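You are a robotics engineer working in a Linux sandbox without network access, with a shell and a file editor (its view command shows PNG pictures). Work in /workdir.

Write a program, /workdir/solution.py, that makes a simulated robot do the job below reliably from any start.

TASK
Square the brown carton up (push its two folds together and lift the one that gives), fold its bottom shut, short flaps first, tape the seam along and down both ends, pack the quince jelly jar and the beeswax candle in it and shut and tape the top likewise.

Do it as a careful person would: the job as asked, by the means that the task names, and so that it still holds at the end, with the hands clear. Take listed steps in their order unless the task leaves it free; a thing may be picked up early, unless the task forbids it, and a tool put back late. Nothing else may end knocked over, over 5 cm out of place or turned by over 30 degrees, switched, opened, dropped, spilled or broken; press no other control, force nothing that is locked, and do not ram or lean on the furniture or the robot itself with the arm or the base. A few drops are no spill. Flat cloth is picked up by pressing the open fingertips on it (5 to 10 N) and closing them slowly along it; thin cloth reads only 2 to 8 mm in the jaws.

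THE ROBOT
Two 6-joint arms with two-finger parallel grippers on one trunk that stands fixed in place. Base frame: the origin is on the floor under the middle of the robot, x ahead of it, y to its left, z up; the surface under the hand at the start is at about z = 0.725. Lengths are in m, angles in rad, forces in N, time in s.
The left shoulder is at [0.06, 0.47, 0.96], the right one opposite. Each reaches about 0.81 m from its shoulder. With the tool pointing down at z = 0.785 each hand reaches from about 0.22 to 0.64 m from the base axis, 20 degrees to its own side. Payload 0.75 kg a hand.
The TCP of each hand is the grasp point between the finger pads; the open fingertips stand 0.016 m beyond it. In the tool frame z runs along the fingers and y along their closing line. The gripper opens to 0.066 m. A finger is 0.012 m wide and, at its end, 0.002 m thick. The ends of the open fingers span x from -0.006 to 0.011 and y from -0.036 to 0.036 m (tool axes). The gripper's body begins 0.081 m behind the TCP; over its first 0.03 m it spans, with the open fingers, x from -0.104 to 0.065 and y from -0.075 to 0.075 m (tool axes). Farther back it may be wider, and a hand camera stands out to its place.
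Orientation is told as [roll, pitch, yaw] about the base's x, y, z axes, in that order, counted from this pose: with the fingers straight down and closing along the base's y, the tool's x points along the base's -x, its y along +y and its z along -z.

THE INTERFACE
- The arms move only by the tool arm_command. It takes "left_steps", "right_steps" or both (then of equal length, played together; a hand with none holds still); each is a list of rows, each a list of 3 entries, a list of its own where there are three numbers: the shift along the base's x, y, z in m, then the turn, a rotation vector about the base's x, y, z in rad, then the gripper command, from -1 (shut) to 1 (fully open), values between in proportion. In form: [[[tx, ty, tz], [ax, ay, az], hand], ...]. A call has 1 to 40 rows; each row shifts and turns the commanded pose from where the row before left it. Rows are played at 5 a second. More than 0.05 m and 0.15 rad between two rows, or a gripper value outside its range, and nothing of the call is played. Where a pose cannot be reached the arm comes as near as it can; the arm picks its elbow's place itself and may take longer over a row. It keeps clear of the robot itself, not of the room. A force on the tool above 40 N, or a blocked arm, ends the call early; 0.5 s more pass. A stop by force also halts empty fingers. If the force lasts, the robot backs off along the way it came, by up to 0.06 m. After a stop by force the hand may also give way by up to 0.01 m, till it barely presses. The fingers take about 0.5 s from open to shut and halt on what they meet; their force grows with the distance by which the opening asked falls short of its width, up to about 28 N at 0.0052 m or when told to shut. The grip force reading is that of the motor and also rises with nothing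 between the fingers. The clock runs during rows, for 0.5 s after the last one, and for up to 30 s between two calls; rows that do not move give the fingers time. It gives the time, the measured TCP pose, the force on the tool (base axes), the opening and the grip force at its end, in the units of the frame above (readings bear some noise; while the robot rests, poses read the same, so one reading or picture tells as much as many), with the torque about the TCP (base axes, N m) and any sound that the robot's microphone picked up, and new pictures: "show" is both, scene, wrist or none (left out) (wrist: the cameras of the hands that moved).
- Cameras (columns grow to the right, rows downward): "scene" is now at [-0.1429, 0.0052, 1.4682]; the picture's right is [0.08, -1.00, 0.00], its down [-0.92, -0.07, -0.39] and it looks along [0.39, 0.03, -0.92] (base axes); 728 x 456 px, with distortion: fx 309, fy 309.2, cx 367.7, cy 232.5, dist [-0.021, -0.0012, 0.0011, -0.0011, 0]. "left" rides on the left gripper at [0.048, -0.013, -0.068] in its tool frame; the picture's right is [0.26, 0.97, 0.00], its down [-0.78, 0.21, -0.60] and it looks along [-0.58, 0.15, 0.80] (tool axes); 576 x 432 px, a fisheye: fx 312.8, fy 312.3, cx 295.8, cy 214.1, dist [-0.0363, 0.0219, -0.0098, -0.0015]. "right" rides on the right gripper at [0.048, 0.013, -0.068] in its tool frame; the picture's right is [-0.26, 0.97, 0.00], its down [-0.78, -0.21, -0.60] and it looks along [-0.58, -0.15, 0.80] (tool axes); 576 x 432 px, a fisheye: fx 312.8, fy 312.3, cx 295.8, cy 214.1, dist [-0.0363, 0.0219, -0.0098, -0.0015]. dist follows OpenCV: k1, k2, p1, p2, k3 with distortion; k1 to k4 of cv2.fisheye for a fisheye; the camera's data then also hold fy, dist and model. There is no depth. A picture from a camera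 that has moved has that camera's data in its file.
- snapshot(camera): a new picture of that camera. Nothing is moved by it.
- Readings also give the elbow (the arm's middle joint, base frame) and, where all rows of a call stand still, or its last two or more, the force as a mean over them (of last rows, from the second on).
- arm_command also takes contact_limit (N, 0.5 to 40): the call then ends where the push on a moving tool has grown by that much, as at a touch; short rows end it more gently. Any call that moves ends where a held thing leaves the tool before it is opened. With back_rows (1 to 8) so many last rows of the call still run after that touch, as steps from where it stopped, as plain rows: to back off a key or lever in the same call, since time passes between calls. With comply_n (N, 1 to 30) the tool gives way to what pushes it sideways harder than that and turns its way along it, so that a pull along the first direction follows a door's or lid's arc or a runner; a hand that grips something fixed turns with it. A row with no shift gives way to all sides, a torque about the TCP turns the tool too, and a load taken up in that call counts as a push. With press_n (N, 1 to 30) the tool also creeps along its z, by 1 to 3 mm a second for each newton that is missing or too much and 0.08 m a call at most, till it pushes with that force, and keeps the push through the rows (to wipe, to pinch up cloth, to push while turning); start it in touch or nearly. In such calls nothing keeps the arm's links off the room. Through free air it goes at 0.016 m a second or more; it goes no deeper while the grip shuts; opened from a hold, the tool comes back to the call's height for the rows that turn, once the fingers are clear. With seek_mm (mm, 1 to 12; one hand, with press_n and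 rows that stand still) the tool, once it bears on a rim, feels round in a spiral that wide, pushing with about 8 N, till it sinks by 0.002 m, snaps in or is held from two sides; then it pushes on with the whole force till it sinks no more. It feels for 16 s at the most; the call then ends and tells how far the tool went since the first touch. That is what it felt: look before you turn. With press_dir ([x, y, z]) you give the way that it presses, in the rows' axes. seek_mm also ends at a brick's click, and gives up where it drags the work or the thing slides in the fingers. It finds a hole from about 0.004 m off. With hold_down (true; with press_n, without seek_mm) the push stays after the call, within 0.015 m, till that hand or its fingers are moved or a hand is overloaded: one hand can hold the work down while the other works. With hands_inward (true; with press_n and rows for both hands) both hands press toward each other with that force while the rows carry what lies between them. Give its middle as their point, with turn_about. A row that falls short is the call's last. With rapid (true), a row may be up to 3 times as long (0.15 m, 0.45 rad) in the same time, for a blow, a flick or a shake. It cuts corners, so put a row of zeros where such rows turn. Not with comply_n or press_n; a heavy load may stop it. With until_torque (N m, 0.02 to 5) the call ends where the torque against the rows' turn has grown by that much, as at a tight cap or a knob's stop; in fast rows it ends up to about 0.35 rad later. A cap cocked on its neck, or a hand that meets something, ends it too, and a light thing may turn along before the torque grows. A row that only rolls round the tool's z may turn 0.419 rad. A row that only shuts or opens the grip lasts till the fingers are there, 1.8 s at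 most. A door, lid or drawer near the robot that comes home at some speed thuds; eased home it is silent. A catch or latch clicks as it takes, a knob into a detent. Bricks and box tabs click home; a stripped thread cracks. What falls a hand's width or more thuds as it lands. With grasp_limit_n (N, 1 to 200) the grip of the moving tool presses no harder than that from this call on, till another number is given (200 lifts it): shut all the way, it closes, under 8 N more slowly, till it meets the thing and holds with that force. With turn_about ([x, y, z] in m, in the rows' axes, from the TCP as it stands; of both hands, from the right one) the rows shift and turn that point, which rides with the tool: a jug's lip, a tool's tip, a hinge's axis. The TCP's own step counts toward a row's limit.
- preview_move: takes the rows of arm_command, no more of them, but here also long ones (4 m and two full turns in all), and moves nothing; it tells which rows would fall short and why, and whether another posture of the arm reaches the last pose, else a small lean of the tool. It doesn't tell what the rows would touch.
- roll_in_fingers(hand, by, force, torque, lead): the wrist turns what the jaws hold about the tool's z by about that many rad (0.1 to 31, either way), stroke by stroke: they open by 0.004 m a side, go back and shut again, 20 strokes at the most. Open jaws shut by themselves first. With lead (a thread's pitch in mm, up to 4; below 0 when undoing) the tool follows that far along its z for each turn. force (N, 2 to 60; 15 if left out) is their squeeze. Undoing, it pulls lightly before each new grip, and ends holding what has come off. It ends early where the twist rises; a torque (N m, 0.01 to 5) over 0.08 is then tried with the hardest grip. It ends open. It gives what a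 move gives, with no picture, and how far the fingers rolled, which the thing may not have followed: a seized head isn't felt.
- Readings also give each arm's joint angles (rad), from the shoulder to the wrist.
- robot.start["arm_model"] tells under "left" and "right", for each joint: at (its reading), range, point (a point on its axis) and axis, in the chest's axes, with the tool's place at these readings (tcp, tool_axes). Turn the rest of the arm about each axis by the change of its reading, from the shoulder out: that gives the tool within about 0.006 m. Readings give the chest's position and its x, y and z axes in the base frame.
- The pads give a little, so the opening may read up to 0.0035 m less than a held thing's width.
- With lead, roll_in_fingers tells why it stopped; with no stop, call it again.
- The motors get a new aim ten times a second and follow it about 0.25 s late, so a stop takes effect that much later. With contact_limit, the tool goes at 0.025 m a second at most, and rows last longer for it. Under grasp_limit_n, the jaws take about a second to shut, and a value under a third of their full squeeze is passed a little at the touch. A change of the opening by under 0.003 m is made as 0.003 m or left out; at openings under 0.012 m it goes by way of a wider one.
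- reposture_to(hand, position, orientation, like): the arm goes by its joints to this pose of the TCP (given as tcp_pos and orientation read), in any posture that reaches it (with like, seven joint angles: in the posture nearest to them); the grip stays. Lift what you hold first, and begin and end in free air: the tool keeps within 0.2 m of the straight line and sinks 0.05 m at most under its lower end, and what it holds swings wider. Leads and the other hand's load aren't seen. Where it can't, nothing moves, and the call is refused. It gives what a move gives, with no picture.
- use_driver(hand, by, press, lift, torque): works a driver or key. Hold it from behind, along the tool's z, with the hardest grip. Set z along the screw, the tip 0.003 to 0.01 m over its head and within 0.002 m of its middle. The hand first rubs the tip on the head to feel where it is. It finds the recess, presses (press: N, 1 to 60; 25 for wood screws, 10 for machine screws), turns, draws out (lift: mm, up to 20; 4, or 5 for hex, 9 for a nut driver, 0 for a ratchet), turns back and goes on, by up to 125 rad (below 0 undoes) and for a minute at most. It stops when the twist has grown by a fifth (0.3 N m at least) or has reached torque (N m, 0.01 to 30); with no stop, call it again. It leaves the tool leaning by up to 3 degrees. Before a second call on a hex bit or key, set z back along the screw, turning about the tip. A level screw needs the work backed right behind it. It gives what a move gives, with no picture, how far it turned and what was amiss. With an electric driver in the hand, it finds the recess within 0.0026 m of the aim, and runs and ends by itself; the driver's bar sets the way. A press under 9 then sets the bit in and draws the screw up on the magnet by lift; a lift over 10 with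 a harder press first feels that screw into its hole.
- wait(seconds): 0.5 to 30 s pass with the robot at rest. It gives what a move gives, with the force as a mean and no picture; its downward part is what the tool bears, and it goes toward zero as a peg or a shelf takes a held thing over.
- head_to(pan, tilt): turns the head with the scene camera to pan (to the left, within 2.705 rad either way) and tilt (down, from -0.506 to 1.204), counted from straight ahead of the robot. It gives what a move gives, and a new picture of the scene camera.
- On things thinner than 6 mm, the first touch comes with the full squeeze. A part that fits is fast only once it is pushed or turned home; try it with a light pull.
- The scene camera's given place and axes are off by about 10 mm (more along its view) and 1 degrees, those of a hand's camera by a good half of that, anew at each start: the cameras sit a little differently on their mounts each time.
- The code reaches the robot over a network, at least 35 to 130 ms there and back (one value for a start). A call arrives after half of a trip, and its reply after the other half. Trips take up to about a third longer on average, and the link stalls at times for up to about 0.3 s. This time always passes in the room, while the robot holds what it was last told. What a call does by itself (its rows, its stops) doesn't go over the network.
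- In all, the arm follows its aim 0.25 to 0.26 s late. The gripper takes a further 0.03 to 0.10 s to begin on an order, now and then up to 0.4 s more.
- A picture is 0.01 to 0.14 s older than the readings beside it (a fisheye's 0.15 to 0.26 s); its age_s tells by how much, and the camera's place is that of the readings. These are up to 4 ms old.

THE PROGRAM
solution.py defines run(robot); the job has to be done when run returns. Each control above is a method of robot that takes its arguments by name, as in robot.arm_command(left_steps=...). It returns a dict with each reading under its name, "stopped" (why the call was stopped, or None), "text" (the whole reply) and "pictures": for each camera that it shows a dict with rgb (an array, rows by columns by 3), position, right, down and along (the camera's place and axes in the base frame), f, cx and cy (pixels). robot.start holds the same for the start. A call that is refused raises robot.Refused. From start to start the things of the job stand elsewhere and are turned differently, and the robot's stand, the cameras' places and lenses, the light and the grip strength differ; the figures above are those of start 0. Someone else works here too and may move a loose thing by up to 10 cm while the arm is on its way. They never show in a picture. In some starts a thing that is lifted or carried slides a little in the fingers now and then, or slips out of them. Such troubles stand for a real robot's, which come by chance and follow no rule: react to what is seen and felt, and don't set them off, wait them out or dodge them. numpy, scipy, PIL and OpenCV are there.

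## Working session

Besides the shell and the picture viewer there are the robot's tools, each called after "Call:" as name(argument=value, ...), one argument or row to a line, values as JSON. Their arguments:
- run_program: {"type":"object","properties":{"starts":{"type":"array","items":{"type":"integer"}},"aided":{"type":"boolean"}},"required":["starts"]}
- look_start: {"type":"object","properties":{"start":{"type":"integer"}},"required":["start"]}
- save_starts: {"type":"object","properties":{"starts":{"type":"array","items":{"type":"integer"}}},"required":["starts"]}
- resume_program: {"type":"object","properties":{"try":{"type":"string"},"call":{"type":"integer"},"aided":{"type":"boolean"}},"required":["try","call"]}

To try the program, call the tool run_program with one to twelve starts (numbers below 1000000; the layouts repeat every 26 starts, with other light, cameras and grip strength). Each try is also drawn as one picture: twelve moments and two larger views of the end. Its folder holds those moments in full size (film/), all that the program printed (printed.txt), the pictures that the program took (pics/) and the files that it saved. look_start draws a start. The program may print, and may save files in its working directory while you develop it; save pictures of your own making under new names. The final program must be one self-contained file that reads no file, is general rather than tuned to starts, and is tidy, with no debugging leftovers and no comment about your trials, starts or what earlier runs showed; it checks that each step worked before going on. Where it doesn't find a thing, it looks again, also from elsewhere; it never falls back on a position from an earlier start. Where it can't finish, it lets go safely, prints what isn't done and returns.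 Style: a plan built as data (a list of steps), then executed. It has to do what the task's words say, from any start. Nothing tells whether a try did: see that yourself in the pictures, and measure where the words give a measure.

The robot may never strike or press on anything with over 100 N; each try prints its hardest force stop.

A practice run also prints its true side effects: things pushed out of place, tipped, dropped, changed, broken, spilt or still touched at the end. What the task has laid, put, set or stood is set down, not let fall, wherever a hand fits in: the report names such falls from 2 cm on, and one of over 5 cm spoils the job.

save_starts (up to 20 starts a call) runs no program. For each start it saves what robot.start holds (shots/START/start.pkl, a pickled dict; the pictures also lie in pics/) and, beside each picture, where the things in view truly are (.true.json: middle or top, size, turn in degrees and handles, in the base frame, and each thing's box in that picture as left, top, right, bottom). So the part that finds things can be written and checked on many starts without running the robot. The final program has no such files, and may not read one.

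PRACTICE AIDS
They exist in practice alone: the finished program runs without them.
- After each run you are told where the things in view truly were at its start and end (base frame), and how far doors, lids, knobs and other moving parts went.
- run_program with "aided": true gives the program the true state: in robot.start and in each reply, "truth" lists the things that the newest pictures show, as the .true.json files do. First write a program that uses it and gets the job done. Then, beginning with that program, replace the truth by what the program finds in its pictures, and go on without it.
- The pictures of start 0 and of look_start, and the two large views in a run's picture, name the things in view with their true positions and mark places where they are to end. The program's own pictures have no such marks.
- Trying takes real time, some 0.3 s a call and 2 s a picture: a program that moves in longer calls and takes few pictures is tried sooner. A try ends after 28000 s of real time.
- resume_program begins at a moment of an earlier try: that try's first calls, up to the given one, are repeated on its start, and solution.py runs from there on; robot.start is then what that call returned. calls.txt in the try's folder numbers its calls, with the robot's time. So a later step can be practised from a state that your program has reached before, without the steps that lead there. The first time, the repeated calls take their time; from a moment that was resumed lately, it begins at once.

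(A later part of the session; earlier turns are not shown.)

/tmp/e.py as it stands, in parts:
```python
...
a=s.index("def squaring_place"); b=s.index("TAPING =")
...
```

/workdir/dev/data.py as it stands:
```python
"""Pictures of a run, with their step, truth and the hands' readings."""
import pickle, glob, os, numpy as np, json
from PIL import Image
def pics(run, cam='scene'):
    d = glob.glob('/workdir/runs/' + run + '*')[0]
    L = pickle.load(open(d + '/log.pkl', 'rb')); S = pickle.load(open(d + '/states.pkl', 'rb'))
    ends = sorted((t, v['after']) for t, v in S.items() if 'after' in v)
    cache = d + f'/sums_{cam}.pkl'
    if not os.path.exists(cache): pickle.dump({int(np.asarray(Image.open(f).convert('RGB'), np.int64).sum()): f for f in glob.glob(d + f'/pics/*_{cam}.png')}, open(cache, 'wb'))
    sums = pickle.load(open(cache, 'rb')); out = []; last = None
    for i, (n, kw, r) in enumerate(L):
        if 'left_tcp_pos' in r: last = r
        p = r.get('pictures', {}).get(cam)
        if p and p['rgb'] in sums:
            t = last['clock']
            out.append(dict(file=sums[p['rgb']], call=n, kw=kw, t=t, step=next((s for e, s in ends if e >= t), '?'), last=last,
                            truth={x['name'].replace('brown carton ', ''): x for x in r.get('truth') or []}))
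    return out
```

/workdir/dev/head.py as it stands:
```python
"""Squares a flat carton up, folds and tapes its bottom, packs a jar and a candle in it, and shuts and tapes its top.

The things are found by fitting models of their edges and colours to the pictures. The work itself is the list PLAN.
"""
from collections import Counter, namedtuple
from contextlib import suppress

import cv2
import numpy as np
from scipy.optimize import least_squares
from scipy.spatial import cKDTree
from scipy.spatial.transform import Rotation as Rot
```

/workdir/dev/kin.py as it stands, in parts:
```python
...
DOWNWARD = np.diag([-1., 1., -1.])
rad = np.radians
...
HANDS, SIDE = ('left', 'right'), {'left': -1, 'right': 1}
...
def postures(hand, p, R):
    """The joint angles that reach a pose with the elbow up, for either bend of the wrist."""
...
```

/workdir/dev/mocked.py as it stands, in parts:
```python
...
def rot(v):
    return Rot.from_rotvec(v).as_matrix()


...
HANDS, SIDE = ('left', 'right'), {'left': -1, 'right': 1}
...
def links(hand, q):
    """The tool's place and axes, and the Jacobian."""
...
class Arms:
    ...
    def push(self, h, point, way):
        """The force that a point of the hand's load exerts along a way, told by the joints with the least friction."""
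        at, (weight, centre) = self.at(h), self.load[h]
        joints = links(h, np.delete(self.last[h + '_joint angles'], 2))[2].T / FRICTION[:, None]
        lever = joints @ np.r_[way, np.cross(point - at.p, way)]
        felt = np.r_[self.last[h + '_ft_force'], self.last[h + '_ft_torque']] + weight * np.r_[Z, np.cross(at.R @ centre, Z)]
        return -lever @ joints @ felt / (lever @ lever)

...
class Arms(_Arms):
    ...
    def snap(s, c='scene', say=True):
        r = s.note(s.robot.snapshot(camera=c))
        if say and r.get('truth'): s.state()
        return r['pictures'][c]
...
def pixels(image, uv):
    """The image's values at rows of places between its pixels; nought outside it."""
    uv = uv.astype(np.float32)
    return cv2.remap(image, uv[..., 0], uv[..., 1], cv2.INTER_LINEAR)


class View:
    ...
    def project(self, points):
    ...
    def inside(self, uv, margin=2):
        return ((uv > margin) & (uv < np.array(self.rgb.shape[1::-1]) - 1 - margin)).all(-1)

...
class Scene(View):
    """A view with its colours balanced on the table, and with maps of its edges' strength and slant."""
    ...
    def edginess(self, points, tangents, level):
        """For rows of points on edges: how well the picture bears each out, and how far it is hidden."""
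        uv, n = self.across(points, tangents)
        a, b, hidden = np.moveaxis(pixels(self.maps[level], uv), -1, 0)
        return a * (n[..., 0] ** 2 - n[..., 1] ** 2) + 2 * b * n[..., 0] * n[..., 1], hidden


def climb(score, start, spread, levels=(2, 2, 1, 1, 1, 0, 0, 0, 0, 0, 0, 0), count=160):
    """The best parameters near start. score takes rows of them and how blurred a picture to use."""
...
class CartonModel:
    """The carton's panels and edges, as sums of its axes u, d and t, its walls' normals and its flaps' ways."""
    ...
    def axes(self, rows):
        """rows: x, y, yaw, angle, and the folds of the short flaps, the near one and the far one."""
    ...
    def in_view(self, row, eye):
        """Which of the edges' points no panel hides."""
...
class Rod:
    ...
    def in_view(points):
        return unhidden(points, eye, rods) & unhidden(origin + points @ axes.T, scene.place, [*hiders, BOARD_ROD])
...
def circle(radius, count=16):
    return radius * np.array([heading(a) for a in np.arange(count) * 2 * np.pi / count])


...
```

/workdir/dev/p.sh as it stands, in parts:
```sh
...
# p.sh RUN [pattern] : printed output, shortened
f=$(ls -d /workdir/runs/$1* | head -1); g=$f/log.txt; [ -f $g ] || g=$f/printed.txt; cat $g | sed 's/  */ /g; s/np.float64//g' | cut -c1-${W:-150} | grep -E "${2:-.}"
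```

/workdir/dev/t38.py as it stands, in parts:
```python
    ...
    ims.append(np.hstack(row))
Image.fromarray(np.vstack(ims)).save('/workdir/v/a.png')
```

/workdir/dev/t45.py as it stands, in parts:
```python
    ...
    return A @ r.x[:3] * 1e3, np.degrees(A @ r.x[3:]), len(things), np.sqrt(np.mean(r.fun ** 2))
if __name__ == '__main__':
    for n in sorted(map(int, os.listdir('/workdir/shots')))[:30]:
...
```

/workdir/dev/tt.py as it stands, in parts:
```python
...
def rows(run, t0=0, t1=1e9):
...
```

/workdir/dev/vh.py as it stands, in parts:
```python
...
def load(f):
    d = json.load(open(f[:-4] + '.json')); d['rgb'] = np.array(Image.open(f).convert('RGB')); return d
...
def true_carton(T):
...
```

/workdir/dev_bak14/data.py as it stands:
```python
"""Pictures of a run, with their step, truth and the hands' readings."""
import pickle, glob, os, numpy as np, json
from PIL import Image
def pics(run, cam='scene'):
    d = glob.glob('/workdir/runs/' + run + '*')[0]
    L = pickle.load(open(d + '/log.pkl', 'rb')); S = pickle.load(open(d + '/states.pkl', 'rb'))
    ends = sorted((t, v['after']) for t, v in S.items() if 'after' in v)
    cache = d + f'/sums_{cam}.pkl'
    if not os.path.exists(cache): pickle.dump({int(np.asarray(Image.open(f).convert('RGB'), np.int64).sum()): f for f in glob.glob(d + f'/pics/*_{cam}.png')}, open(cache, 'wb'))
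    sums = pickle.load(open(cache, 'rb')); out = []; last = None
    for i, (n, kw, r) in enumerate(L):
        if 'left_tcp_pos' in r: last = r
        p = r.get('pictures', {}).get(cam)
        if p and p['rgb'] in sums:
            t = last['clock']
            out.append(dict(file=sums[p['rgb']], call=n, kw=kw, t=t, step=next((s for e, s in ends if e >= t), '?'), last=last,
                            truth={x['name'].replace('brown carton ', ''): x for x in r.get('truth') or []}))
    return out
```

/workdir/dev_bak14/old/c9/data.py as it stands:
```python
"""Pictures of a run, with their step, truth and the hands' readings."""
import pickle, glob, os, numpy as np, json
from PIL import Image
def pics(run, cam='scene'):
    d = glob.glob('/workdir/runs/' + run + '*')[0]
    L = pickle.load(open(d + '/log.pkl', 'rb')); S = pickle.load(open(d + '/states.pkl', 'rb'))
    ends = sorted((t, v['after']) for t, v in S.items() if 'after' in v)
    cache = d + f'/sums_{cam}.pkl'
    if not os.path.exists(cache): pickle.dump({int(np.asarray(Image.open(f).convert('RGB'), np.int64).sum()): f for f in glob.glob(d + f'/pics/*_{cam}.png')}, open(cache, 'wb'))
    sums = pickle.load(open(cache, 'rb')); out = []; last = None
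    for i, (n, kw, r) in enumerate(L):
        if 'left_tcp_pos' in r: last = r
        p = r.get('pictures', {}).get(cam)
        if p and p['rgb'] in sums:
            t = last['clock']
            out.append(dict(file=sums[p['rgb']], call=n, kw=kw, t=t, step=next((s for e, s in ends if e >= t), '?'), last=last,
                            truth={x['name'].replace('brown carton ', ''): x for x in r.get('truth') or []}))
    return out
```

```bash
cd /workdir/dev && cat > t50.py <<'E'
from vh import *
STARTS = [21, 22, 15, 17, 1, 9, 2, 5, 4, 7, 12, 19]
def views(st, h):
    P = pics(f'094_start{st}/'[:-1] + '' , h) if 0 else None
E
cat > t50.py <<'E'
from vh import *
import data
STARTS = [21, 22, 15, 17, 1, 9, 2, 5, 4, 7, 12, 19]
def get(st):
    d = f'/workdir/runs/094_start{st}'
    L = pickle.load(open(d + '/log.pkl', 'rb')); T = {}; out = {h: [] for h in HANDS}; last = None
    files = {h: sorted(glob.glob(d + f'/pics/*_{h}.png'))[1:] for h in HANDS}
    for n, kw, r in L:
        if 'left_tcp_pos' in r: last = r
        for x in r.get('truth') or []: T[x['name'].replace('brown carton ', '')] = x
        if n == 'snapshot' and kw['camera'] in HANDS:
            h = kw['camera']; out[h].append((files[h][len(out[h])], np.delete(last[h + '_joint angles'], 2)))
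    return true_carton(T), out
def masked(sc):
    return sc
def marks(flat, sc):
    m = CartonModel(flat); c, A = m.axes(flat.row); k = m.in_view(flat.row, sc.place)
    P, Tn, W = (c + m.points @ A)[0][k], (m.tangents @ A)[0][k], m.weights[k]
    return P, Tn, W
def fitcam(sc, P, Tn, W, spread):
    def score(rows, level):
        R = Rot.from_rotvec(-rows[:, 3:]).as_matrix()
        pts = np.einsum('nij,nkj->nki', R, P[None] - sc.place - rows[:, None, :3]) + sc.place
        e, hid = sc.edginess(pts, Tn[None], level)
        dark = pixels(sc.dark, sc.project(pts))
        return (e * (1 - dark) + .5 * dark) @ W / W.sum()
    best = max((climb(score, s, spread, count=300) for s in [np.zeros(6)] + [np.r_[0, 0, 0, v] for v in .07 * np.vstack([np.eye(3), -np.eye(3)])]), key=lambda r: score(r[None], 0)[0])
    best = climb(score, best, .15 * np.array(spread), (0,) * 10, 300)
    return best, score(best[None], 0)[0]
def scene(f):
    sc = Scene(load(f), np.zeros(6))
    sc.dark = cv2.dilate(cv2.morphologyEx((sc.light < 130).astype(np.uint8), cv2.MORPH_OPEN, np.ones((4, 4), np.uint8)), np.ones((5, 5), np.uint8)).astype(np.float32)
    return sc
if __name__ == '__main__':
    res = {}
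    for st in STARTS:
        flat, V = get(st); ims = []
        for h in HANDS:
            for i, (f, q) in enumerate(V[h]):
                sc = scene(f); P, Tn, W = marks(flat, sc)
                r, s = fitcam(sc, P, Tn, W, [.006] * 3 + [.04] * 3)
                res[st, h, i] = r, s, q, sc.place, sc.axes
                if st == 21:
                    print(st, h, i, (r[:3] * 1e3).round(), np.degrees(r[3:]).round(1), round(s, 2))
                    im = cv2.resize(sc.rgb.astype(np.uint8), None, fx=2, fy=2)
                    for u in sc.project((P - sc.place - r[:3]) @ rot(-r[3:]).T + sc.place): cv2.circle(im, tuple(((u + .5) * 2).astype(int)), 1, (0, 0, 255), -1)
                    ims.append(im)
        if ims: Image.fromarray(np.vstack([np.hstack(ims[i:i + 4]) for i in range(0, 16, 4)])).save('/workdir/v/a.png')
    pickle.dump(res, open('camfit.pkl', 'wb'))
E
time python3 t50.py
```

```text
21 left 0 [ 2. -6. -8.] [ 3.1 -5.  -0.4] 1.42
21 left 1 [-4. -2. -6.] [ 3.8 -5.6 -0.3] 1.41
21 left 2 [-2. -2. -3.] [ 3.6 -5.8 -4.2] 1.38
21 left 3 [ 1.  1. -7.] [ 4.8 -2.  -3.4] 1.65
21 left 4 [ -3.  25. -13.] [-1.8 -4.1 -1.2] 0.66
21 left 5 [  6. -14.   6.] [ 3.7 -4.5 -0.1] 1.46
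21 left 6 [ -4.   0. -21.] [ 4.  -1.4 -1.2] 1.27
21 left 7 [  1. -13.   5.] [ 4.  -5.2  0.3] 1.45
21 right 0 [-2.  2.  4.] [-3.  -3.8  0.1] 1.42
21 right 1 [-23.  -0.  -1.] [-4.8 -7.4  0. ] 1.12
21 right 2 [-5. -5. -3.] [-3.9 -3.5  1.8] 1.22
21 right 3 [-14.  17.   1.] [-8.9 -2.2  2.6] 1.12
21 right 4 [-2.  4. -2.] [-4.4 -2.5 -0.5] 1.4
21 right 5 [-9. 12.  7.] [-4.5 -6.2 -1.1] 1.16
21 right 6 [  6.  29. -12.] [-9.4  0.8  2.4] 1.28
21 right 7 [-17.  -5.   8.] [-3.1 -7.5 -1.8] 1.25
real	3m52.273s
user	3m50.272s
sys	0m2.083s
```

View /workdir/v/a.png

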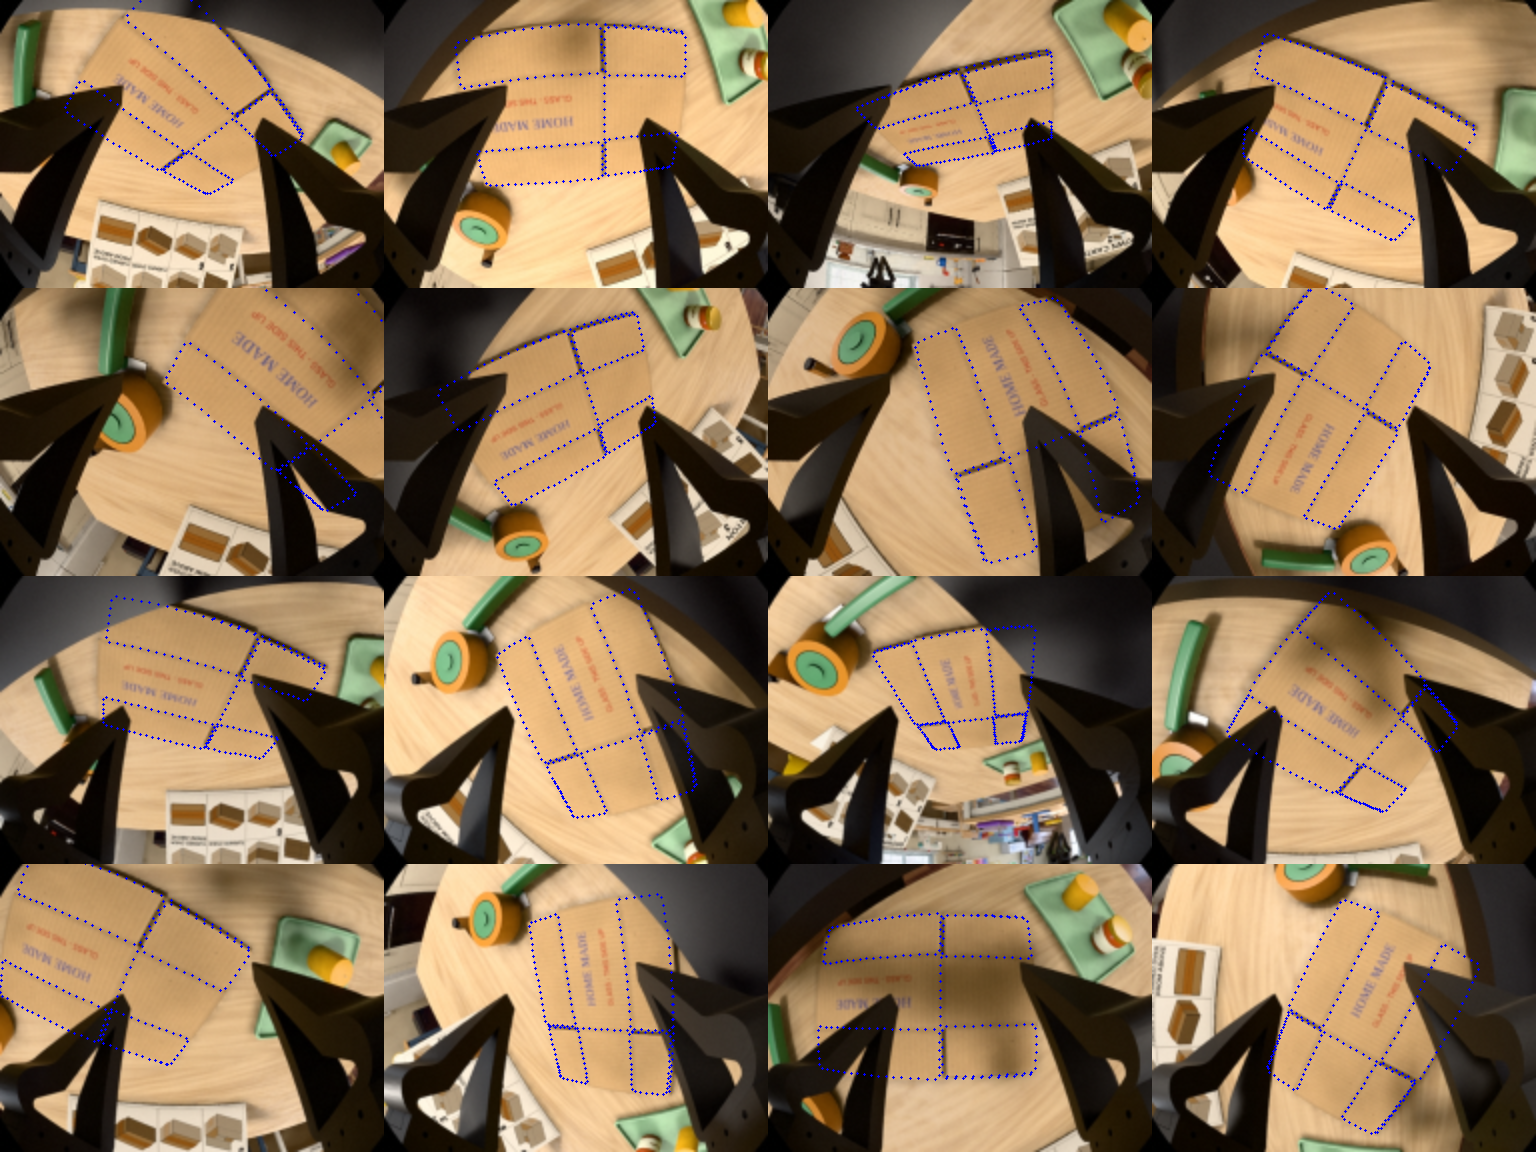

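```bash
cd /workdir/dev && cat > t51.py <<'E'
from t50 import *
res = pickle.load(open('camfit.pkl', 'rb'))
OBS = {}
for st in STARTS:
    flat, V = get(st)
    for h in HANDS:
        obs = []
        for i, (f, q) in enumerate(V[h]):
            r, s, q, place, axes = res[st, h, i]
            if s < 1.0: continue
            sc = scene(f); P, Tn, W = marks(flat, sc)
            moved = (P - place - r[:3]) @ rot(-r[3:]).T
            uv = sc.project(moved + place); ok = sc.inside(uv) & (pixels(sc.dark, uv[None])[0] < .5)
            obs.append((i, P[ok][::4], (moved / np.linalg.norm(moved, axis=1, keepdims=True))[ok][::4], q, place, axes))
        OBS[st, h] = obs
pickle.dump(OBS, open('camobs.pkl', 'wb'))
E
python3 t51.py; cat > t52.py <<'E'
from t50 import *
OBS = pickle.load(open('camobs.pkl', 'rb'))
def miss(x, h, obs):
    out = []
    for i, P, rays, q, place, axes in obs:
        p0, R0, _ = links(h, q); p1, R1, _ = links(h, q + x[:6]); A = R1 @ R0.T
        pl = p1 + A @ (place + axes @ x[6:9] - p0); B = A @ axes @ rot(x[9:]) @ axes.T
        m = (P - pl) @ B; out.append((m - rays * np.linalg.norm(m, axis=1, keepdims=True)))
    return out
D = {}
for h in HANDS:
  for st in STARTS:
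    obs = OBS[st, h]
    x = least_squares(lambda x: np.r_[np.vstack(miss(x, h, obs)).ravel() / .004, x / np.r_[[.1] * 6, [.004] * 3, [.008] * 3]], np.zeros(12), x_scale=.01, loss='soft_l1').x
    D[st, h] = x
    print(h[0], '%2d' % st, np.degrees(x[:6]).round(1), (x[6:9] * 1e3).round(), np.degrees(x[9:]).round(1), [round(np.sqrt((m ** 2).sum(1).mean()) * 1e3, 1) for m in miss(x, h, obs)].__repr__().replace('np.float64', '').replace('(', '').replace(')', ''))
pickle.dump(D, open('camdelta.pkl', 'wb'))
E
python3 t52.py
```

```text
l 21 [ 1.8 -0.1  0.5 -6.1 -0.1  1.3] [1. 4. 3.] [ 1.1  0.  -0. ] [1.3, 0.8, 2.6, 1.6, 1.9, 1.6, 1.3]
l 22 [ 1.1  0.2  0.3 -3.1 -0.8  1.8] [ -5.   3. -10.] [0.3 0.5 0.3] [3.1, 1.4, 2.9, 3.7, 1.7, 2.1, 3.1, 0.6]
l 15 [ 0.3 -0.6  1.  -2.2  0.4 -3.6] [-8.  2. -4.] [0.8 1.4 0.9] [3.5, 2.0, 5.9, 1.8, 3.1, 2.7, 2.2]
l 17 [ 0.3  1.  -1.  -1.5  0.9  1.8] [ 2.  1. -1.] [ 0.4 -0.  -0. ] [2.6, 1.6, 2.2, 1.8, 1.8, 2.0, 2.1]
l  1 [-0.4 -1.2  1.  -0.5  2.  -0.7] [-5.  9. 16.] [1.4 0.9 0.6] [3.1, 1.2, 5.0, 4.9, 2.4, 2.7, 1.5]
l  9 [-1.6 -0.9  0.8  2.6  1.5  2.6] [-5.  6. 10.] [0.4 0.1 0.1] [3.1, 2.3, 3.7, 2.1, 1.9, 2.9]
l  2 [-1.1  0.2 -0.5  2.8  0.9  1.3] [-1. -3. -1.] [ 0.8 -0.2 -0.2] [2.4, 1.0, 1.5, 1.0, 1.0, 1.3, 0.5]
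l  5 [-1.2  0.8 -0.9  4.6 -0.4 -0.1] [ 7.  1. -0.] [-0.3  0.  -0.1] [3.6, 1.7, 2.3, 1.5, 1.1, 4.3, 1.8]
l  4 [-1.   0.5 -1.   2.6  1.4  4.2] [0. 3. 1.] [ 1.  -0.2 -0.2] [2.3, 3.8, 2.6, 1.6, 1.3, 3.5, 2.2]
l  7 [-0.2  0.2 -0.   0.6  0.   1.8] [ 3.  6. 15.] [-0.  -0.2 -0.2] [0.8, 2.2, 2.3, 2.7, 2.1, 2.4, 0.8]
l 12 [-0.3  0.9 -1.5  0.5  0.6 -0.1] [ 2. -5. -8.] [-0.5  0.1  0. ] [1.9, 2.1, 1.1, 1.6, 2.3, 1.8, 2.2]
l 19 [-0.9  0.3 -0.6  2.6  0.1  0.8] [3. 2. 3.] [-0.3 -0.  -0.1] [3.4, 3.1, 2.0, 0.9, 1.5, 2.3, 3.0]
r 21 [ 1.5 -0.6  0.9 -5.9  0.7  2.6] [10. -0. -3.] [ 0.9 -1.  -0.5] [3.1, 2.9, 2.1, 3.4, 2.2, 3.0, 4.8, 3.4]
r 22 [ 1.4  0.2 -0.3 -3.9  0.5 -3.3] [ 4. 10. -8.] [ 0.8 -0.8 -0.5] [1.5, 3.8, 3.0, 2.0, 1.1, 2.2, 2.3]
r 15 [ 0.2  0.2 -0.2  0.5 -1.   0.6] [-3.  3. -5.] [-0.6  0.1  0.1] [3.9, 2.9, 2.0, 2.4, 4.4, 2.5, 1.8, 2.0]
r 17 [-0.8 -0.7  0.8  3.1 -0.9 -0.9] [-2.  0.  7.] [0.2 0.1 0.1] [3.3, 1.1, 1.9, 2.3, 2.6, 2.2, 2.9, 2.4]
r  1 [-0.5 -0.4  0.1  0.5  2.1 -1.1] [-1.  3. 15.] [0.3 1.2 0.5] [3.5, 3.1, 3.7, 2.5, 2.7, 1.8, 2.5]
r  9 [ 0.4  0.8 -0.6 -1.9 -0.4 -0.3] [-4.  1. -1.] [0.6 0.  0.1] [4.2, 1.5, 2.8, 3.8, 1.4, 2.9]
r  2 [-0.4  0.5 -0.4  3.2 -1.6 -0.5] [-4. -7.  1.] [-1.7  0.9  0.5] [4.4, 1.1, 3.5, 3.0, 3.2, 2.7, 3.2, 1.8]
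r  5 [-0.5 -0.6  0.7 -0.3  1.8  0.3] [ 4.  4. -0.] [1.1 0.3 0.2] [2.4, 3.8, 2.4, 1.1, 1.7, 2.0, 0.6, 4.0]
r  4 [ 0.2 -0.6  0.6 -0.7  0.2  1.1] [ 2.  5. 12.] [ 0.2 -0.2 -0.1] [2.0, 1.5, 2.3, 2.9, 1.9, 2.2, 3.1, 3.4]
r  7 [-0.2  0.5 -0.3 -0.   0.5 -0.1] [-8.  1. -2.] [-0.5  1.2  0.7] [1.1, 0.8, 1.8, 2.3, 3.1, 1.5, 1.6, 1.8]
r 12 [ 0.2 -0.1  0.4 -0.8  0.2  1.2] [ 1. -3. -5.] [-0.9  0.5  0.3] [4.5, 4.0, 4.4, 2.2, 1.8, 6.0, 1.5, 2.1]
r 19 [-0.8 -0.1 -0.3  0.9  1.9 -4.1] [-2. -4.  4.] [-0.2 -0.3 -0.2] [1.9, 1.5, 1.6, 2.4, 2.0, 1.5, 4.4, 0.7]
```

```bash
cd /workdir/dev && cat t44.py; cat job4.py
```

```text
import sys, pickle, glob, re
exec(''.join(open(f).read() for f in ('head.py','kin.py','model.py')))
np.set_printoptions(precision=1, suppress=True, linewidth=200)
run = '/workdir/runs/091_start22'
L = pickle.load(open(run + '/log.pkl', 'rb')); R_ = {round(r['clock'], 1): r for n, kw, r in L if 'left_tcp_pos' in r}
seen = set()
for l in open(run + '/log.txt'):
    m = re.match(r'([a-z]+)[-0-9 ]* ([lr]) t ([0-9.]+) p', l)
    if not m or m[1] not in ('ready', 'pinch', 'two', 'clamped', 'carried', 'grip', 'hold', 'creased') or float(m[3]) > 700: continue
    h = {'l': 'left', 'r': 'right'}[m[2]]; q = np.delete(R_[float(m[3])][h + '_joint angles'], 2); J = links(h, q)[2][:3] * 17.45
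    if h == sys.argv[1]: print('%-8s' % m[1], m[3], np.degrees(q).round(), *[J[:, j] for j in range(5)])

    def find_gun(self):
        self.rest(['right'])
        return self.eyes.gun()

    def grip_gun(self, seen, grasp):
        """Takes the lying gun's handle in a loose grip. grasp(gun) is the hand's pose for that."""
        arms = self.arms
        gun = self.approach(seen, lambda gun: {'right': grasp(gun).moved(.2 * Z, grip=1)}, self.eyes.gun_stayed, self.find_gun)
        if not self.gun_astray and (self.gun_home is None or gun.off(self.gun_home) > .03):
            self.gun_home = within_wrist(gun, GUN_MASS, 18)
        self.gun_astray = True
        arms.place({'right': grasp(gun).moved(.055 * Z)}, .003)
        arms.place({'right': grasp(gun)}, step=.015)
        arms.set_grip({'right': -1}, 8, grasp_limit_n=12)
        arms.show('grip', 'right')  #D
        demand(.016 < arms.opening('right') < .032, 'the handle of the tape gun was missed')
        return gun

    def release_gun(self):
        self.arms.set_grip({'right': 1}, 4, grasp_limit_n=200)
        self.arms.shift('right', .15 * Z, step=.02)

    def slide_gun(self):
        """Slides the gun back to its place, if it has come to lie elsewhere. A wide turn is made away from the carton."""
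        def grasp(gun):
            bearing = gun_bearing(gun)
            return Way(gun.point(GUN_GRIP), Rz(np.clip(gun.yaw, bearing - 2.9, bearing + 2.9)) @ DOWNWARD)
        gun, home = self.find_gun(), self.gun_home
        print('   gun off home %.0f mm' % (gun.off(home) * 1e3))  #D
        if gun.off(home) > .03:
            gun = unwound(self.grip_gun(gun, lambda gun: grasp(unwound(gun))))
            self.arms.set_grip({'right': -1}, 4, grasp_limit_n=200)
            aside = np.array([.4, min(home.p[1], -.39), home.p[2]])
            stations = [gun] + [Spot(aside, yaw) for yaw in (gun.yaw, home.yaw) if abs(gun.yaw - home.yaw) > .7] + [home]
            path = [a.toward(b, k) for a, b in zip(stations, stations[1:]) for k in np.linspace(0, 1, 10)]
            self.arms.place({'right': [grasp(spot).moved(.004 * Z) for spot in path] + [grasp(home)]}, .003, step=.012, turn=.06)
            self.release_gun()
            demand(self.find_gun().off(home) < .035, 'the tape gun is not in its place')
        self.gun_astray = False

    def gun_stages(self, gun):
        """The hand's way while it stands the gun up over its nose. Its turns are the same however the gun has shifted in it."""
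        stages = (45, -4, 0), (52, -10, 0), (60, -20, 0), (67, -33, 0), (74, -50, .02), (82, -70, .04), (90, -90, .06)
        axes = gun_in_hand(SWIVEL)[1]
        in_hand = self.in_hand[0] + (self.in_hand[1] - axes) @ GUN_NOSE, axes
        return [holding(*gun_raised(gun, *stage), in_hand).moved(force=(GUN_WEIGHT if stage[2] else 2) * Z) for stage in stages]

    def swivel_gun(self, gun, angles):
        ways = [holding(*gun_raised(gun, a), gun_in_hand(a)).moved(force=2 * (a > 0) * Z) for a in angles]
        self.arms.move({'right': ways}, step=.014)

    def bear_gun(self):
        self.arms.load['right'] = GUN_WEIGHT, self.in_hand[0] + self.in_hand[1] @ GUN_MASS

    def sight_gun(self, on_seam=False):
        """Sees how the gun truly lies to the hand as it is read."""
        demand(self.arms.holds('right'), 'the tape gun has left the hand')
        at = self.arms.at('right')
        roller, axes = self.eyes.held_gun(self.roller(), at.R @ self.in_hand[1], at, self.carton, on_seam)
        self.in_hand = at.R.T @ (roller - at.p), at.R.T @ axes
        self.bear_gun()

    def show_gun(self):
        """Holds the gun beside the far end, where all of it can be seen."""
        self.arms.move(self.gun_at(self.carton.on_seam(-.16, .02) - .1 * self.carton.d, -8), step=.02)
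        self.sight_gun()

    def take_gun(self):
        """Lifts the gun's handle in a loose grip, so that it swivels, and then stands the gun up."""
        arms = self.arms
        if self.gun_astray:
            self.slide_gun()
        gun = self.grip_gun(self.find_gun(), lambda gun: holding(*gun_raised(within_wrist(gun, GUN_GRIP), 0), gun_in_hand(0)))
        gun = within_wrist(gun, GUN_NOSE)
        self.swivel_gun(gun, np.linspace(5, SWIVEL, 8))
        arms.set_grip({'right': -1}, 5, grasp_limit_n=200)
        self.in_hand = gun_in_hand(SWIVEL)
        arms.move({'right': self.gun_stages(gun)}, step=.015)
        arms.goal['right'] = arms.goal['right'].moved()
        self.bear_gun()
        arms.world(gun=self.in_hand)  #D
        self.show_gun()

    def lay_gun(self):
        """Sets the gun on its nose, and lets it swivel back in a loose grip."""
        arms = self.arms
        self.show_gun()
        stages = self.gun_stages(self.gun_home)[::-1]
        arms.place({'right': stages[0].moved()}, .003, step=.02)
        arms.goal['right'], arms.load['right'] = arms.goal['right'].moved(force=GUN_WEIGHT * Z), None
        arms.move({'right': stages}, step=.012)
        self.in_hand = None
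        arms.show('nose down', 'right')  #D
        arms.set_grip({'right': -1}, 4, grasp_limit_n=12)
        self.swivel_gun(self.gun_home, np.linspace(SWIVEL - 3, 0, 8))
        arms.world(gun=None, box=None)  #D
        self.release_gun()

    def return_gun(self):
        if self.in_hand is not None:
            self.lay_gun()
        self.slide_gun()

    def withdraw_gun(self):
        """Takes the gun up off the carton and toward the robot, from wherever it is."""
        box, roller = self.carton, self.roller()
        lean = np.degrees(np.arcsin(self.arms.at('right').R @ self.in_hand[1][:, 0] @ box.u))
        above = np.r_[roller[:2], box.top[2] + .045]
        aside = above - (.13 + (above - box.top) @ box.d) * box.d
        self.arms.move(in_turn([self.gun_at(above, min(lean, 30)), self.gun_at(aside, min(lean, 10))]), step=.012, turn=.07)

    def gun_at(self, point, lean, force=(0, 0, 0)):
        return {'right': holding(point, gun_rolling(np.cross(Z, self.carton.d), lean), self.in_hand, force)}

    def roller(self):
        at = self.arms.at('right')
        return at.p + at.R @ self.in_hand[0]

    def told(self, tag):  #D
        arms, ahead = self.arms, -self.carton.u; v = self.roller() - self.carton.top; F = np.array(arms.last['right_ft_force'])  #D
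        print(tag, '%4.0f %3.0f %4.0f' % (v @ ahead * 1e3, v @ np.cross(Z, ahead) * 1e3, v[2] * 1e3), 'F %.1f %.0f' % (arms.push('right', self.roller(), ahead), F[2]), 'op', arms.opening('right'), ''.join(s[0] for s in arms.sounds))  #D
  #D
    def roll(self, start, end, into, lean, again):
        """Presses the roller on at start, rolls it to end, harder where the tape is not heard to stick, and lifts it.
        Tells whether it slipped over an edge on the way."""
        arms, off, along, heard = self.arms, start - .014 * into, unit(end - start), len(self.arms.sounds)
        length, clear, on_wall = (end - start) @ along, self.carton.on_seam(0, .008)[2], not into[2]
        force, *harder = (WALL_FORCES if on_wall else SEAM_FORCES)[again:]

        def stuck():
            return sum(strips(arms.sounds[heard:]))

        def gone():
            return (self.roller() - start) @ along

        def sunk():
            if MOCK: return 0  #D
            return (self.roller() - start) @ into

        def press(aim):
            """Tells how much deeper the roller has to be aimed. On the seam, friction hides the force; the arm's lag tells it."""
            arms.move(self.gun_at(start + aim * along + depth * into, lean, force * into), step=.0035, turn=.03)
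            if on_wall or not aim: self.told('press')  #D
            if MOCK: return 0  #D
            if on_wall:
                return .004 * np.clip(force - arms.push('right', self.roller(), into), -2.5, 2.5)
            return .8 * np.clip(sunk() - depth, -.01, .01)
        arms.shift('right', max(0, clear - self.roller()[2]) * Z, step=.012)
        arms.place(self.gun_at(np.r_[off[:2], max(off[2], clear)], lean), .004, step=.015, turn=.07)
        self.sight_gun()
        arms.place(self.gun_at(off, lean), step=.012, turn=.07)
        depth = 0.
        for _ in range(3 + on_wall):
            lacking = press(0)
            depth += lacking
            if abs(lacking) < .0024:
                break
        before = self.roller()
        self.sight_gun(not on_wall)
        depth += (self.roller() - before) @ into
        if on_wall:
            depth += press(np.clip(gone(), 0, .007))
        elif gone() > .007:
            press(0)
        aim = gone()
        count, due = stuck(), aim + (CELL + .002 if stuck() else .6 * CELL)
        while aim < length + .009 and gone() < length - .002 and sunk() < .03:
            if due < gone() < length - .012 and harder:
                force = harder.pop(0)
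                print('harder', force)  #D
            else:
                aim += np.clip(length - gone(), .004, .008)
            depth += np.clip(press(aim), -.005, .003) * on_wall
            if stuck() != count:
                count, due = stuck(), gone() + CELL + .002
        self.told('rolled'); arms.sounds += ['rip'] * 9 * MOCK  #D
        slipped, last = sunk() > .03 and gone() < length - .015, start + gone() * along + min(depth, sunk()) * into
        arms.move(in_turn([self.gun_at(last - up * into, lean) for up in (0, .016)]), step=.006)
        return slipped

    def lay(self, pieces, start, end, into, lean):
        """Rolls till at least so many pieces stick in one pass: if need be again, harder, and from a little elsewhere.
        Tells whether they have joined on to the strip."""
        along, sounds, first = unit(end - start), self.arms.sounds, len(self.arms.sounds)
        for again, back, aside in ((0, 0, 0), (1, .007, 0), (1, -.005, .008), (0, .007, -.008), (1, 0, .015), (2, 0, -.015)):
            shift, heard = aside * self.carton.d, len(sounds)
            if self.roll(start + shift - back * along, end + shift, into, lean, again):
                start = start + .014 * along
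            elif max(strips(sounds[heard:])) >= pieces:
                return strips(sounds[first:])[0] > 0
        raise Trouble('the tape would not stick')

    def tape_far_end(self):
        """Rolls up the far wall and onto the seam: again, and nearer to the corner, if the strip parts there."""
        arms, box = self.arms, self.carton
        arms.world(box=(box.top - .085 * Z, np.column_stack([box.u, box.d, Z]), np.array([.1035, .068, .085])))  #D
        arms.move(self.gun_at(box.on_seam(-.15, .03) - .02 * box.d, -8), step=.02)
        self.sight_gun()
        for nearer in (0, .005, .01):
            self.lay(3, box.on_end(1, .046), box.on_end(1, .003 - nearer / 2), -box.u, -8)
            if self.lay(2, box.on_seam(-.096 - nearer), box.on_seam(-.042), -Z, 13):
                break

    def tape_seam(self):
        """Now that the first pieces keep the flaps down, the left hand makes way."""
        arms, box = self.arms, self.carton
        hand = arms.at('left')
        arms.move({'left': [hand, hand.moved(.02 * Z), hand.moved(.055 * Z - .015 * box.u + .05 * box.d)]}, step=.008)
        arms.travel({'left': Way([.34, .24, 1.], self.beside_seam(0)['left'].R, grip=-1)})
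        self.lay(5, box.on_seam(-.05), box.on_seam(.066), -Z, 15)
        self.carton = box.but(taped=True)

    def beside_seam(self, back, force=0.):
        box = self.carton
        R = leaning(rad(47), -box.d, box.u) @ Rz(rad(-50))
        return {'left': eased('left', tip_at(box.top + .04 * box.u + .016 * box.d + .004 * Z - back * R[:, 2], R, -force * Z, -1))}

    def tape_near_end(self):
        """The left hand keeps the carton in its place. At the end the gun is drawn off, which cuts the strip."""
        arms, box = self.arms, self.carton
        arms.move(self.gun_at(box.on_seam(.056, .016), NEAR_LEAN), step=.015, turn=.07)
        arms.place(self.beside_seam(.04), .004)
        arms.move(in_turn([self.beside_seam(.004), self.beside_seam(0, 16)]), step=.006)
        arms.show('held', 'left')  #D
        for nearer in (0, .005, .01):
            self.lay(1, box.on_seam(.056), box.on_seam(.1 + nearer), -Z, NEAR_LEAN)
            if self.lay(2, box.on_end(-1, .005 - nearer / 2), box.on_end(-1, .047), box.u, NEAR_LEAN):
                break
        stages = (.025, .042, 40), (.05, .03, 30), (.055, -.035, 22)
        arms.move(in_turn([self.gun_at(box.on_end(-1, down) - out * box.u, lean) for out, down, lean in stages]), step=.008, turn=.06)
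        arms.move(self.gun_at(box.on_seam(.14, .02) - .13 * box.d, 10), step=.015)
        print('sounds', ''.join(s[0] for s in arms.sounds))  #D
        arms.sounds += ['snap'] * MOCK  #D
        demand(not strips(arms.sounds)[-1], 'the tape was not cut')
        arms.move(in_turn([self.beside_seam(0), self.beside_seam(.06)]), step=.008)
        self.rest(['left'])

    def check_tape(self):
        self.verify(not self.eyes.bare_pieces(self.look()), 'the strip of tape seems to have a gap')
```

```bash
cd /workdir/dev && cat dbg2.py logwrap.py; grep -n "at(\|goal\|order" dbg.py | head -20; grep -n "links\|joint" mock.py | head
```

```text
def true_carton(T):
    exs = [s * np.array(T[n]['axis']) for n, s in (('front bottom flap', -1), ('back bottom flap', 1), ('front top flap', 1), ('back top flap', -1)) if n in T]
    eys = [-np.array(T[n]['axis']) for n in ('left wall', 'back wall', 'right wall') if n in T]
    w = [T[n]['now'] for n in ('left wall', 'right wall') if n in T] + [180 - T[n]['now'] for n in ('back wall',) if n in T]
    if not exs or not eys or 'brown carton' not in T: return None
    ex = unit(np.mean(exs, 0)); ey = np.mean(eys, 0); ey = unit(ey - ex * (ey @ ex)); ez = np.cross(ex, ey); th = rad(w[0])
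    d = np.cos(th) * ex + np.sin(th) * ez; c = np.array(T['brown carton']['centre']) + .0018 * ez + .0645 * d
    u = ex if ex[1] < 0 else -ex
    if abs(ez[2]) > .99: return Carton('lying', c[0], c[1], np.arctan2(u[1], u[0]), np.arccos(u @ (d if d[2] > 0 else -d)))
    if abs(ey[2]) > .99: return Carton('inverted' if ey[2] < 0 else 'upright', c[0], c[1], np.arctan2(u[1], u[0]), np.arccos(u @ (d if d @ np.cross(Z, u) > 0 else -d)))
def true_gun(g, R):
    hc = np.array(g['centre']) - g['handles'][0]; d = unit(hc); z = unit(np.cross(d, -R[:, 1])); x = rot(-z * np.arcsin(.185)) @ d; A0 = np.array([x, np.cross(z, x), z]).T
    def f(v):
        A = A0 @ rot(v); yaw = rad(g['yaw'])
        return np.r_[(A @ [.094, .0176, 0] - hc) / .0004, (A[2, 2] - np.cos(rad(g['tilt']))) / .005, (A[1, 0] * np.cos(yaw) - A[0, 0] * np.sin(yaw)) / (.005 * np.hypot(*A[:2, 0]) + 2e-4),
                     (np.abs(A[2]) @ [.307, .125, .058] - np.diff(g['foot_top_z'])[0]) / .001, v / .5]
    A = A0 @ rot(least_squares(f, np.zeros(3), diff_step=None, xtol=1e-4).x)
    return np.array(g['handles'][0]) + A @ [.234, -.034, 0], A
def _report(s, name, f, q):
    T = s.arms.now; e = ''
    if name == 'carton':
        c = true_carton(T)
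        if c: e = ('STANCE ' + c.stance if c.stance != f.stance else '') + 'err ' + str(np.r_[(f.x - c.x) * 1e3, (f.y - c.y) * 1e3, np.degrees([f.yaw - c.yaw, f.angle - c.angle])].round())
        print('   seen carton', f.stance, f.c[:2], 'yaw %.0f angle %.0f' % (np.degrees(f.yaw), np.degrees(f.angle)), np.degrees(f.flaps[1:]).round(), 'q %.2f' % q, e)
        if T: s.arms.state()
    elif name == 'held':
        (o1, A1), (o0, A0) = f
        if 'green tape gun' in T:
            o, A = true_gun(T['green tape gun'], s.arms.at('right').R); e = 'err ' + str(np.round(((o1 if q > 1.6 else o0) - o) @ A1 * 1e3)) + str(np.degrees(rvec(A.T @ A1)).round())
        print('   held q %.2f' % q, 'change', np.round((o1 - o0) @ A0 * 1e3), np.degrees(rvec(A0.T @ A1)).round(), e)
    elif name == 'tape gun':
        if 'green tape gun' in T:
            g = T['green tape gun']; e = 'err %s %.0f tilt %s' % (np.round((f.point(np.array([-.234, .034, 0])) - g['handles'][0]) * 1e3), np.degrees(f.yaw) - g['yaw'], g['tilt'])
        print('   seen gun', f.p, 'yaw %.0f q %.2f' % (np.degrees(f.yaw), q), e)
    else:
        if name in T: e = 'err %s tilt %s' % (np.round((f.p - T[name]['centre'])[:2] * 1e3), T[name]['tilt'])
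        print('   seen', name, f.p, 'q %.2f' % q, e)
Eyes.report = _report


import pickle as _pk
_run = run
class _Log:
    def __init__(s, r):
        s._r = r; s.start = r.start; s.Refused = r.Refused; s.log = [('start', {}, s._strip(r.start))]
    def _strip(s, r):
        r = dict(r); r['pictures'] = {c: {k: (v if k != 'rgb' else int(np.asarray(v, np.int64).sum())) for k, v in p.items()} for c, p in (r.get('pictures') or {}).items()}; return r
    def __getattr__(s, n):
        def f(**kw):
            r = getattr(s._r, n)(**kw); s.log.append((n, kw, s._strip(r))); return r
        return f
def run(robot):
    import sys, traceback
    L = _Log(robot); mock = getattr(robot, 'mock', False) is True
    if mock: return _run(L)
    out = sys.stdout; sys.stdout = open('log.txt', 'w', buffering=1); note = ''
    try: _run(L)
    except Exception as e:
        note = 'EXC %r at %s' % (e, ' '.join(f'{f.name}:{f.lineno}' for f in traceback.extract_tb(e.__traceback__)[2:])); print(note)
    finally:
        sys.stdout = out; _pk.dump(L.log, open('log.pkl', 'wb')); _pk.dump(STATES, open('states.pkl', 'wb'))
        print(*[l[:160] for l in open('log.txt').read().split('\n') if l.startswith(('EXC', '>>', 'Not ', 'Done', 'Setback'))][-12:], sep='\n')
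49:            a, g = s.at(h), s.goal[h]
68:        if MOCK: a.robot._r.pose = {h: (a.order[h].p, a.order[h].R) for h in HANDS}
35:        P = {h: arm_pts(h, joints(s.st, h), s.st[h + '_opening']) for h in SH}; d = {}
58:                t, a, g = kw[h + '_steps'][i]; p, R = s.pose[h]; q = joints(s.st, h)
66:                s.pose[h] = p, R; s.st[h + '_tcp_pos'] = np.round(p, 4).tolist(); s.st[h + '_orientation'] = R2rpy(R).tolist(); s.st[h + '_joint angles'] = np.insert(q, 2, 0).tolist()
80:        s.pose[hand] = np.array(position), rpy2R(orientation); s.st[hand + '_tcp_pos'] = position; s.st[hand + '_orientation'] = orientation; s.st[hand + '_joint angles'] = like
```

```bash
cd /workdir/dev && cat > t53.py <<'E'
import sys, pickle, glob, re
exec(''.join(open(f).read() for f in ('head.py','kin.py','model.py')))
np.set_printoptions(precision=1, suppress=True, linewidth=200)
D = pickle.load(open('camdelta.pkl', 'rb'))
run = '/workdir/runs/091_start22'
L = pickle.load(open(run + '/log.pkl', 'rb')); R_ = {round(r['clock'], 1): r for n, kw, r in L if 'left_tcp_pos' in r}
Q = {}
for l in open(run + '/log.txt'):
    m = re.match(r'([a-z]+)[-0-9 ]* ([lr]) t ([0-9.]+) p', l)
    if m and m[1] in ('ready', 'clamped') and float(m[3]) < 700:
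        h = {'l': 'left', 'r': 'right'}[m[2]]; Q[m[1], h] = np.delete(R_[float(m[3])][h + '_joint angles'], 2)
def pt(h, q, y):
    p, R, _ = links(h, q); return p + .016 * R[:, 2] + y * R[:, 1]
touch = {21: (9, 4.7), 22: (4.9, 3.1), 15: (5.2, -.8), 17: (.4, -1.9), 1: (-1.9, -.8), 9: (-4.5, 1.8), 2: (-4.8, -1.5), 5: (-5, .3), 4: (-5.2, .8)}
gap = {21: 32, 22: 22, 4: -1, 17: -2, 9: -3, 5: -8, 2: -10}
def pred(d):
    t = [-(pt(h, Q['ready', h] + d[h], -.033 * (h == 'right')) - pt(h, Q['ready', h], -.033 * (h == 'right')))[2] * 1e3 for h in HANDS]
    g = np.mean([SIDE[h] * (pt(h, Q['clamped', h] + d[h], -SIDE[h] * .033) - pt(h, Q['clamped', h], -SIDE[h] * .033))[1] for h in HANDS]) * 1e3
    return np.array(t), round(g, 1)
for k, q in Q.items(): print(k, np.degrees(q))
for st in touch: print(st, touch[st], gap.get(st), *pred({h: D[st, h][:6] for h in HANDS}), [round(float(np.degrees(D[st, h][3])), 1) for h in HANDS])
for j in range(6): print(j + 1, *pred({h: rad(np.eye(6)[j]) for h in HANDS}))
M = np.degrees([x[:6] for x in D.values()]); print('regress on d4', (M.T @ M[:, 3] / (M[:, 3] @ M[:, 3]) * 100))
for h, p in (('left', [.39, .29, 1.03]), ('right', [.29, 0, .99]), ('left', [.4, .0, .78]), ('left', [.4, .2, .78])):
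    J = links(h, postures(h, np.array(p), DOWNWARD)[0])[2]; print(p, -np.linalg.solve(J[:3, :3], J[:3, 3]) * 100)
E
python3 t53.py
```

```text
('ready', 'left') [ 29.6  36.  112.4  62.4  34.6 -31.8]
('ready', 'right') [ 43.   27.5 118.   29.9  23.2  23.9]
('clamped', 'left') [  62.9   30.7  123.4 -129.9   45.4  159.3]
('clamped', 'right') [  62.7   30.3  124.5 -129.    46.9  158.9]
21 (9, 4.7) 32 [6.6 0.5] 22.1 [-6.1, -5.9]
22 (4.9, 3.1) 22 [6.5 1.3] 16.5 [-3.1, -3.9]
15 (5.2, -0.8) None [0.7 0.3] 2.6 [-2.2, 0.5]
17 (0.4, -1.9) -2 [ 4.7 -3.1] -3.5 [-1.5, 3.1]
1 (-1.9, -0.8) None [-6.9 -1.7] -5.9 [-0.5, 0.5]
9 (-4.5, 1.8) -3 [-8.3  3.8] -5.7 [2.6, -1.9]
2 (-4.8, -1.5) -10 [-4.2  0.7] -10.6 [2.8, 3.2]
5 (-5, 0.3) -8 [-1.4 -0.9] -11.0 [4.6, -0.3]
4 (-5.2, 0.8) -1 [-4.1 -1.4] -4.5 [2.6, -0.7]
1 [-0. -0.] 5.9
2 [7.4 6.8] -2.2
3 [3.5 3.4] -5.7
4 [-1.  -0.2] -2.7
5 [-1.1  0.2] -0.7
6 [-0. -0.] -0.1
regress on d4 [-29.4   3.3  -9.4 100.   -1.7   1.9]
[0.39, 0.29, 1.03] [-53.   0.   0.]
[0.29, 0, 0.99] [-38.1   0.    0. ]
[0.4, 0.0, 0.78] [-33.3   0.    0. ]
[0.4, 0.2, 0.78] [-34.2  -0.    0. ]
```

```bash
cd /workdir/dev && python3 - <<'E'
import glob, re, collections
D = collections.defaultdict(list)
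for f in sorted(glob.glob('../runs/0[5-9]*_start*/log.txt')):
    st = int(f.split('start')[1].split('/')[0]); lifts = [(.0015, .007), (.001, .006), (.0015, .0085), (.003, .007), (.001, .005)]; i = 0
    for l in open(f):
        if l.startswith("{'left': np.float64(0.7"):
            v = [float(x) for x in re.findall(r'\((0\.7[0-9]*)', l)]
            if len(v) == 2 and i < 5: D[st].append('%s:%.1f/%.1f' % (f[8:11], (v[0] - lifts[i][0] - .725) * 1e3, (v[1] - lifts[i][1] - .725) * 1e3))
            i += 1
for st in sorted(D): print(st, *D[st][-9:])
E
```

```text
1 082:-1.8/-0.7
2 075:-4.1/-5.3 076:-4.3/-0.7 077:-4.7/-1.2 082:-6.8/-1.5 082:-6.3/-1.4 082:-6.3/-1.4 087:-4.8/-1.4
4 075:-5.3/-3.5 076:-5.0/0.6 076:-5.5/1.6 077:-5.9/0.6 087:-5.1/0.8 087:-4.8/1.1 091:-5.2/0.8
5 082:-5.0/0.3 091:-4.8/0.6
7 078:-0.1/1.3 078:-0.5/1.5 078:-0.7/1.6 078:-0.3/1.6 081:0.0/1.5
9 075:-3.8/-2.0 076:-4.1/2.6 077:-4.4/1.7 077:-5.3/2.1 077:-5.9/2.2 087:-4.5/1.9
15 075:5.1/-4.5 075:5.7/-0.4 075:4.1/-7.4 075:4.6/0.1 076:4.9/-0.0 078:4.1/-0.5 078:4.2/0.2 078:4.2/3.0 082:5.3/-0.7
17 089:0.5/-1.8
21 087:9.3/4.7 089:9.0/4.7 091:9.4/4.7
22 089:4.9/3.2 091:4.9/2.8
```

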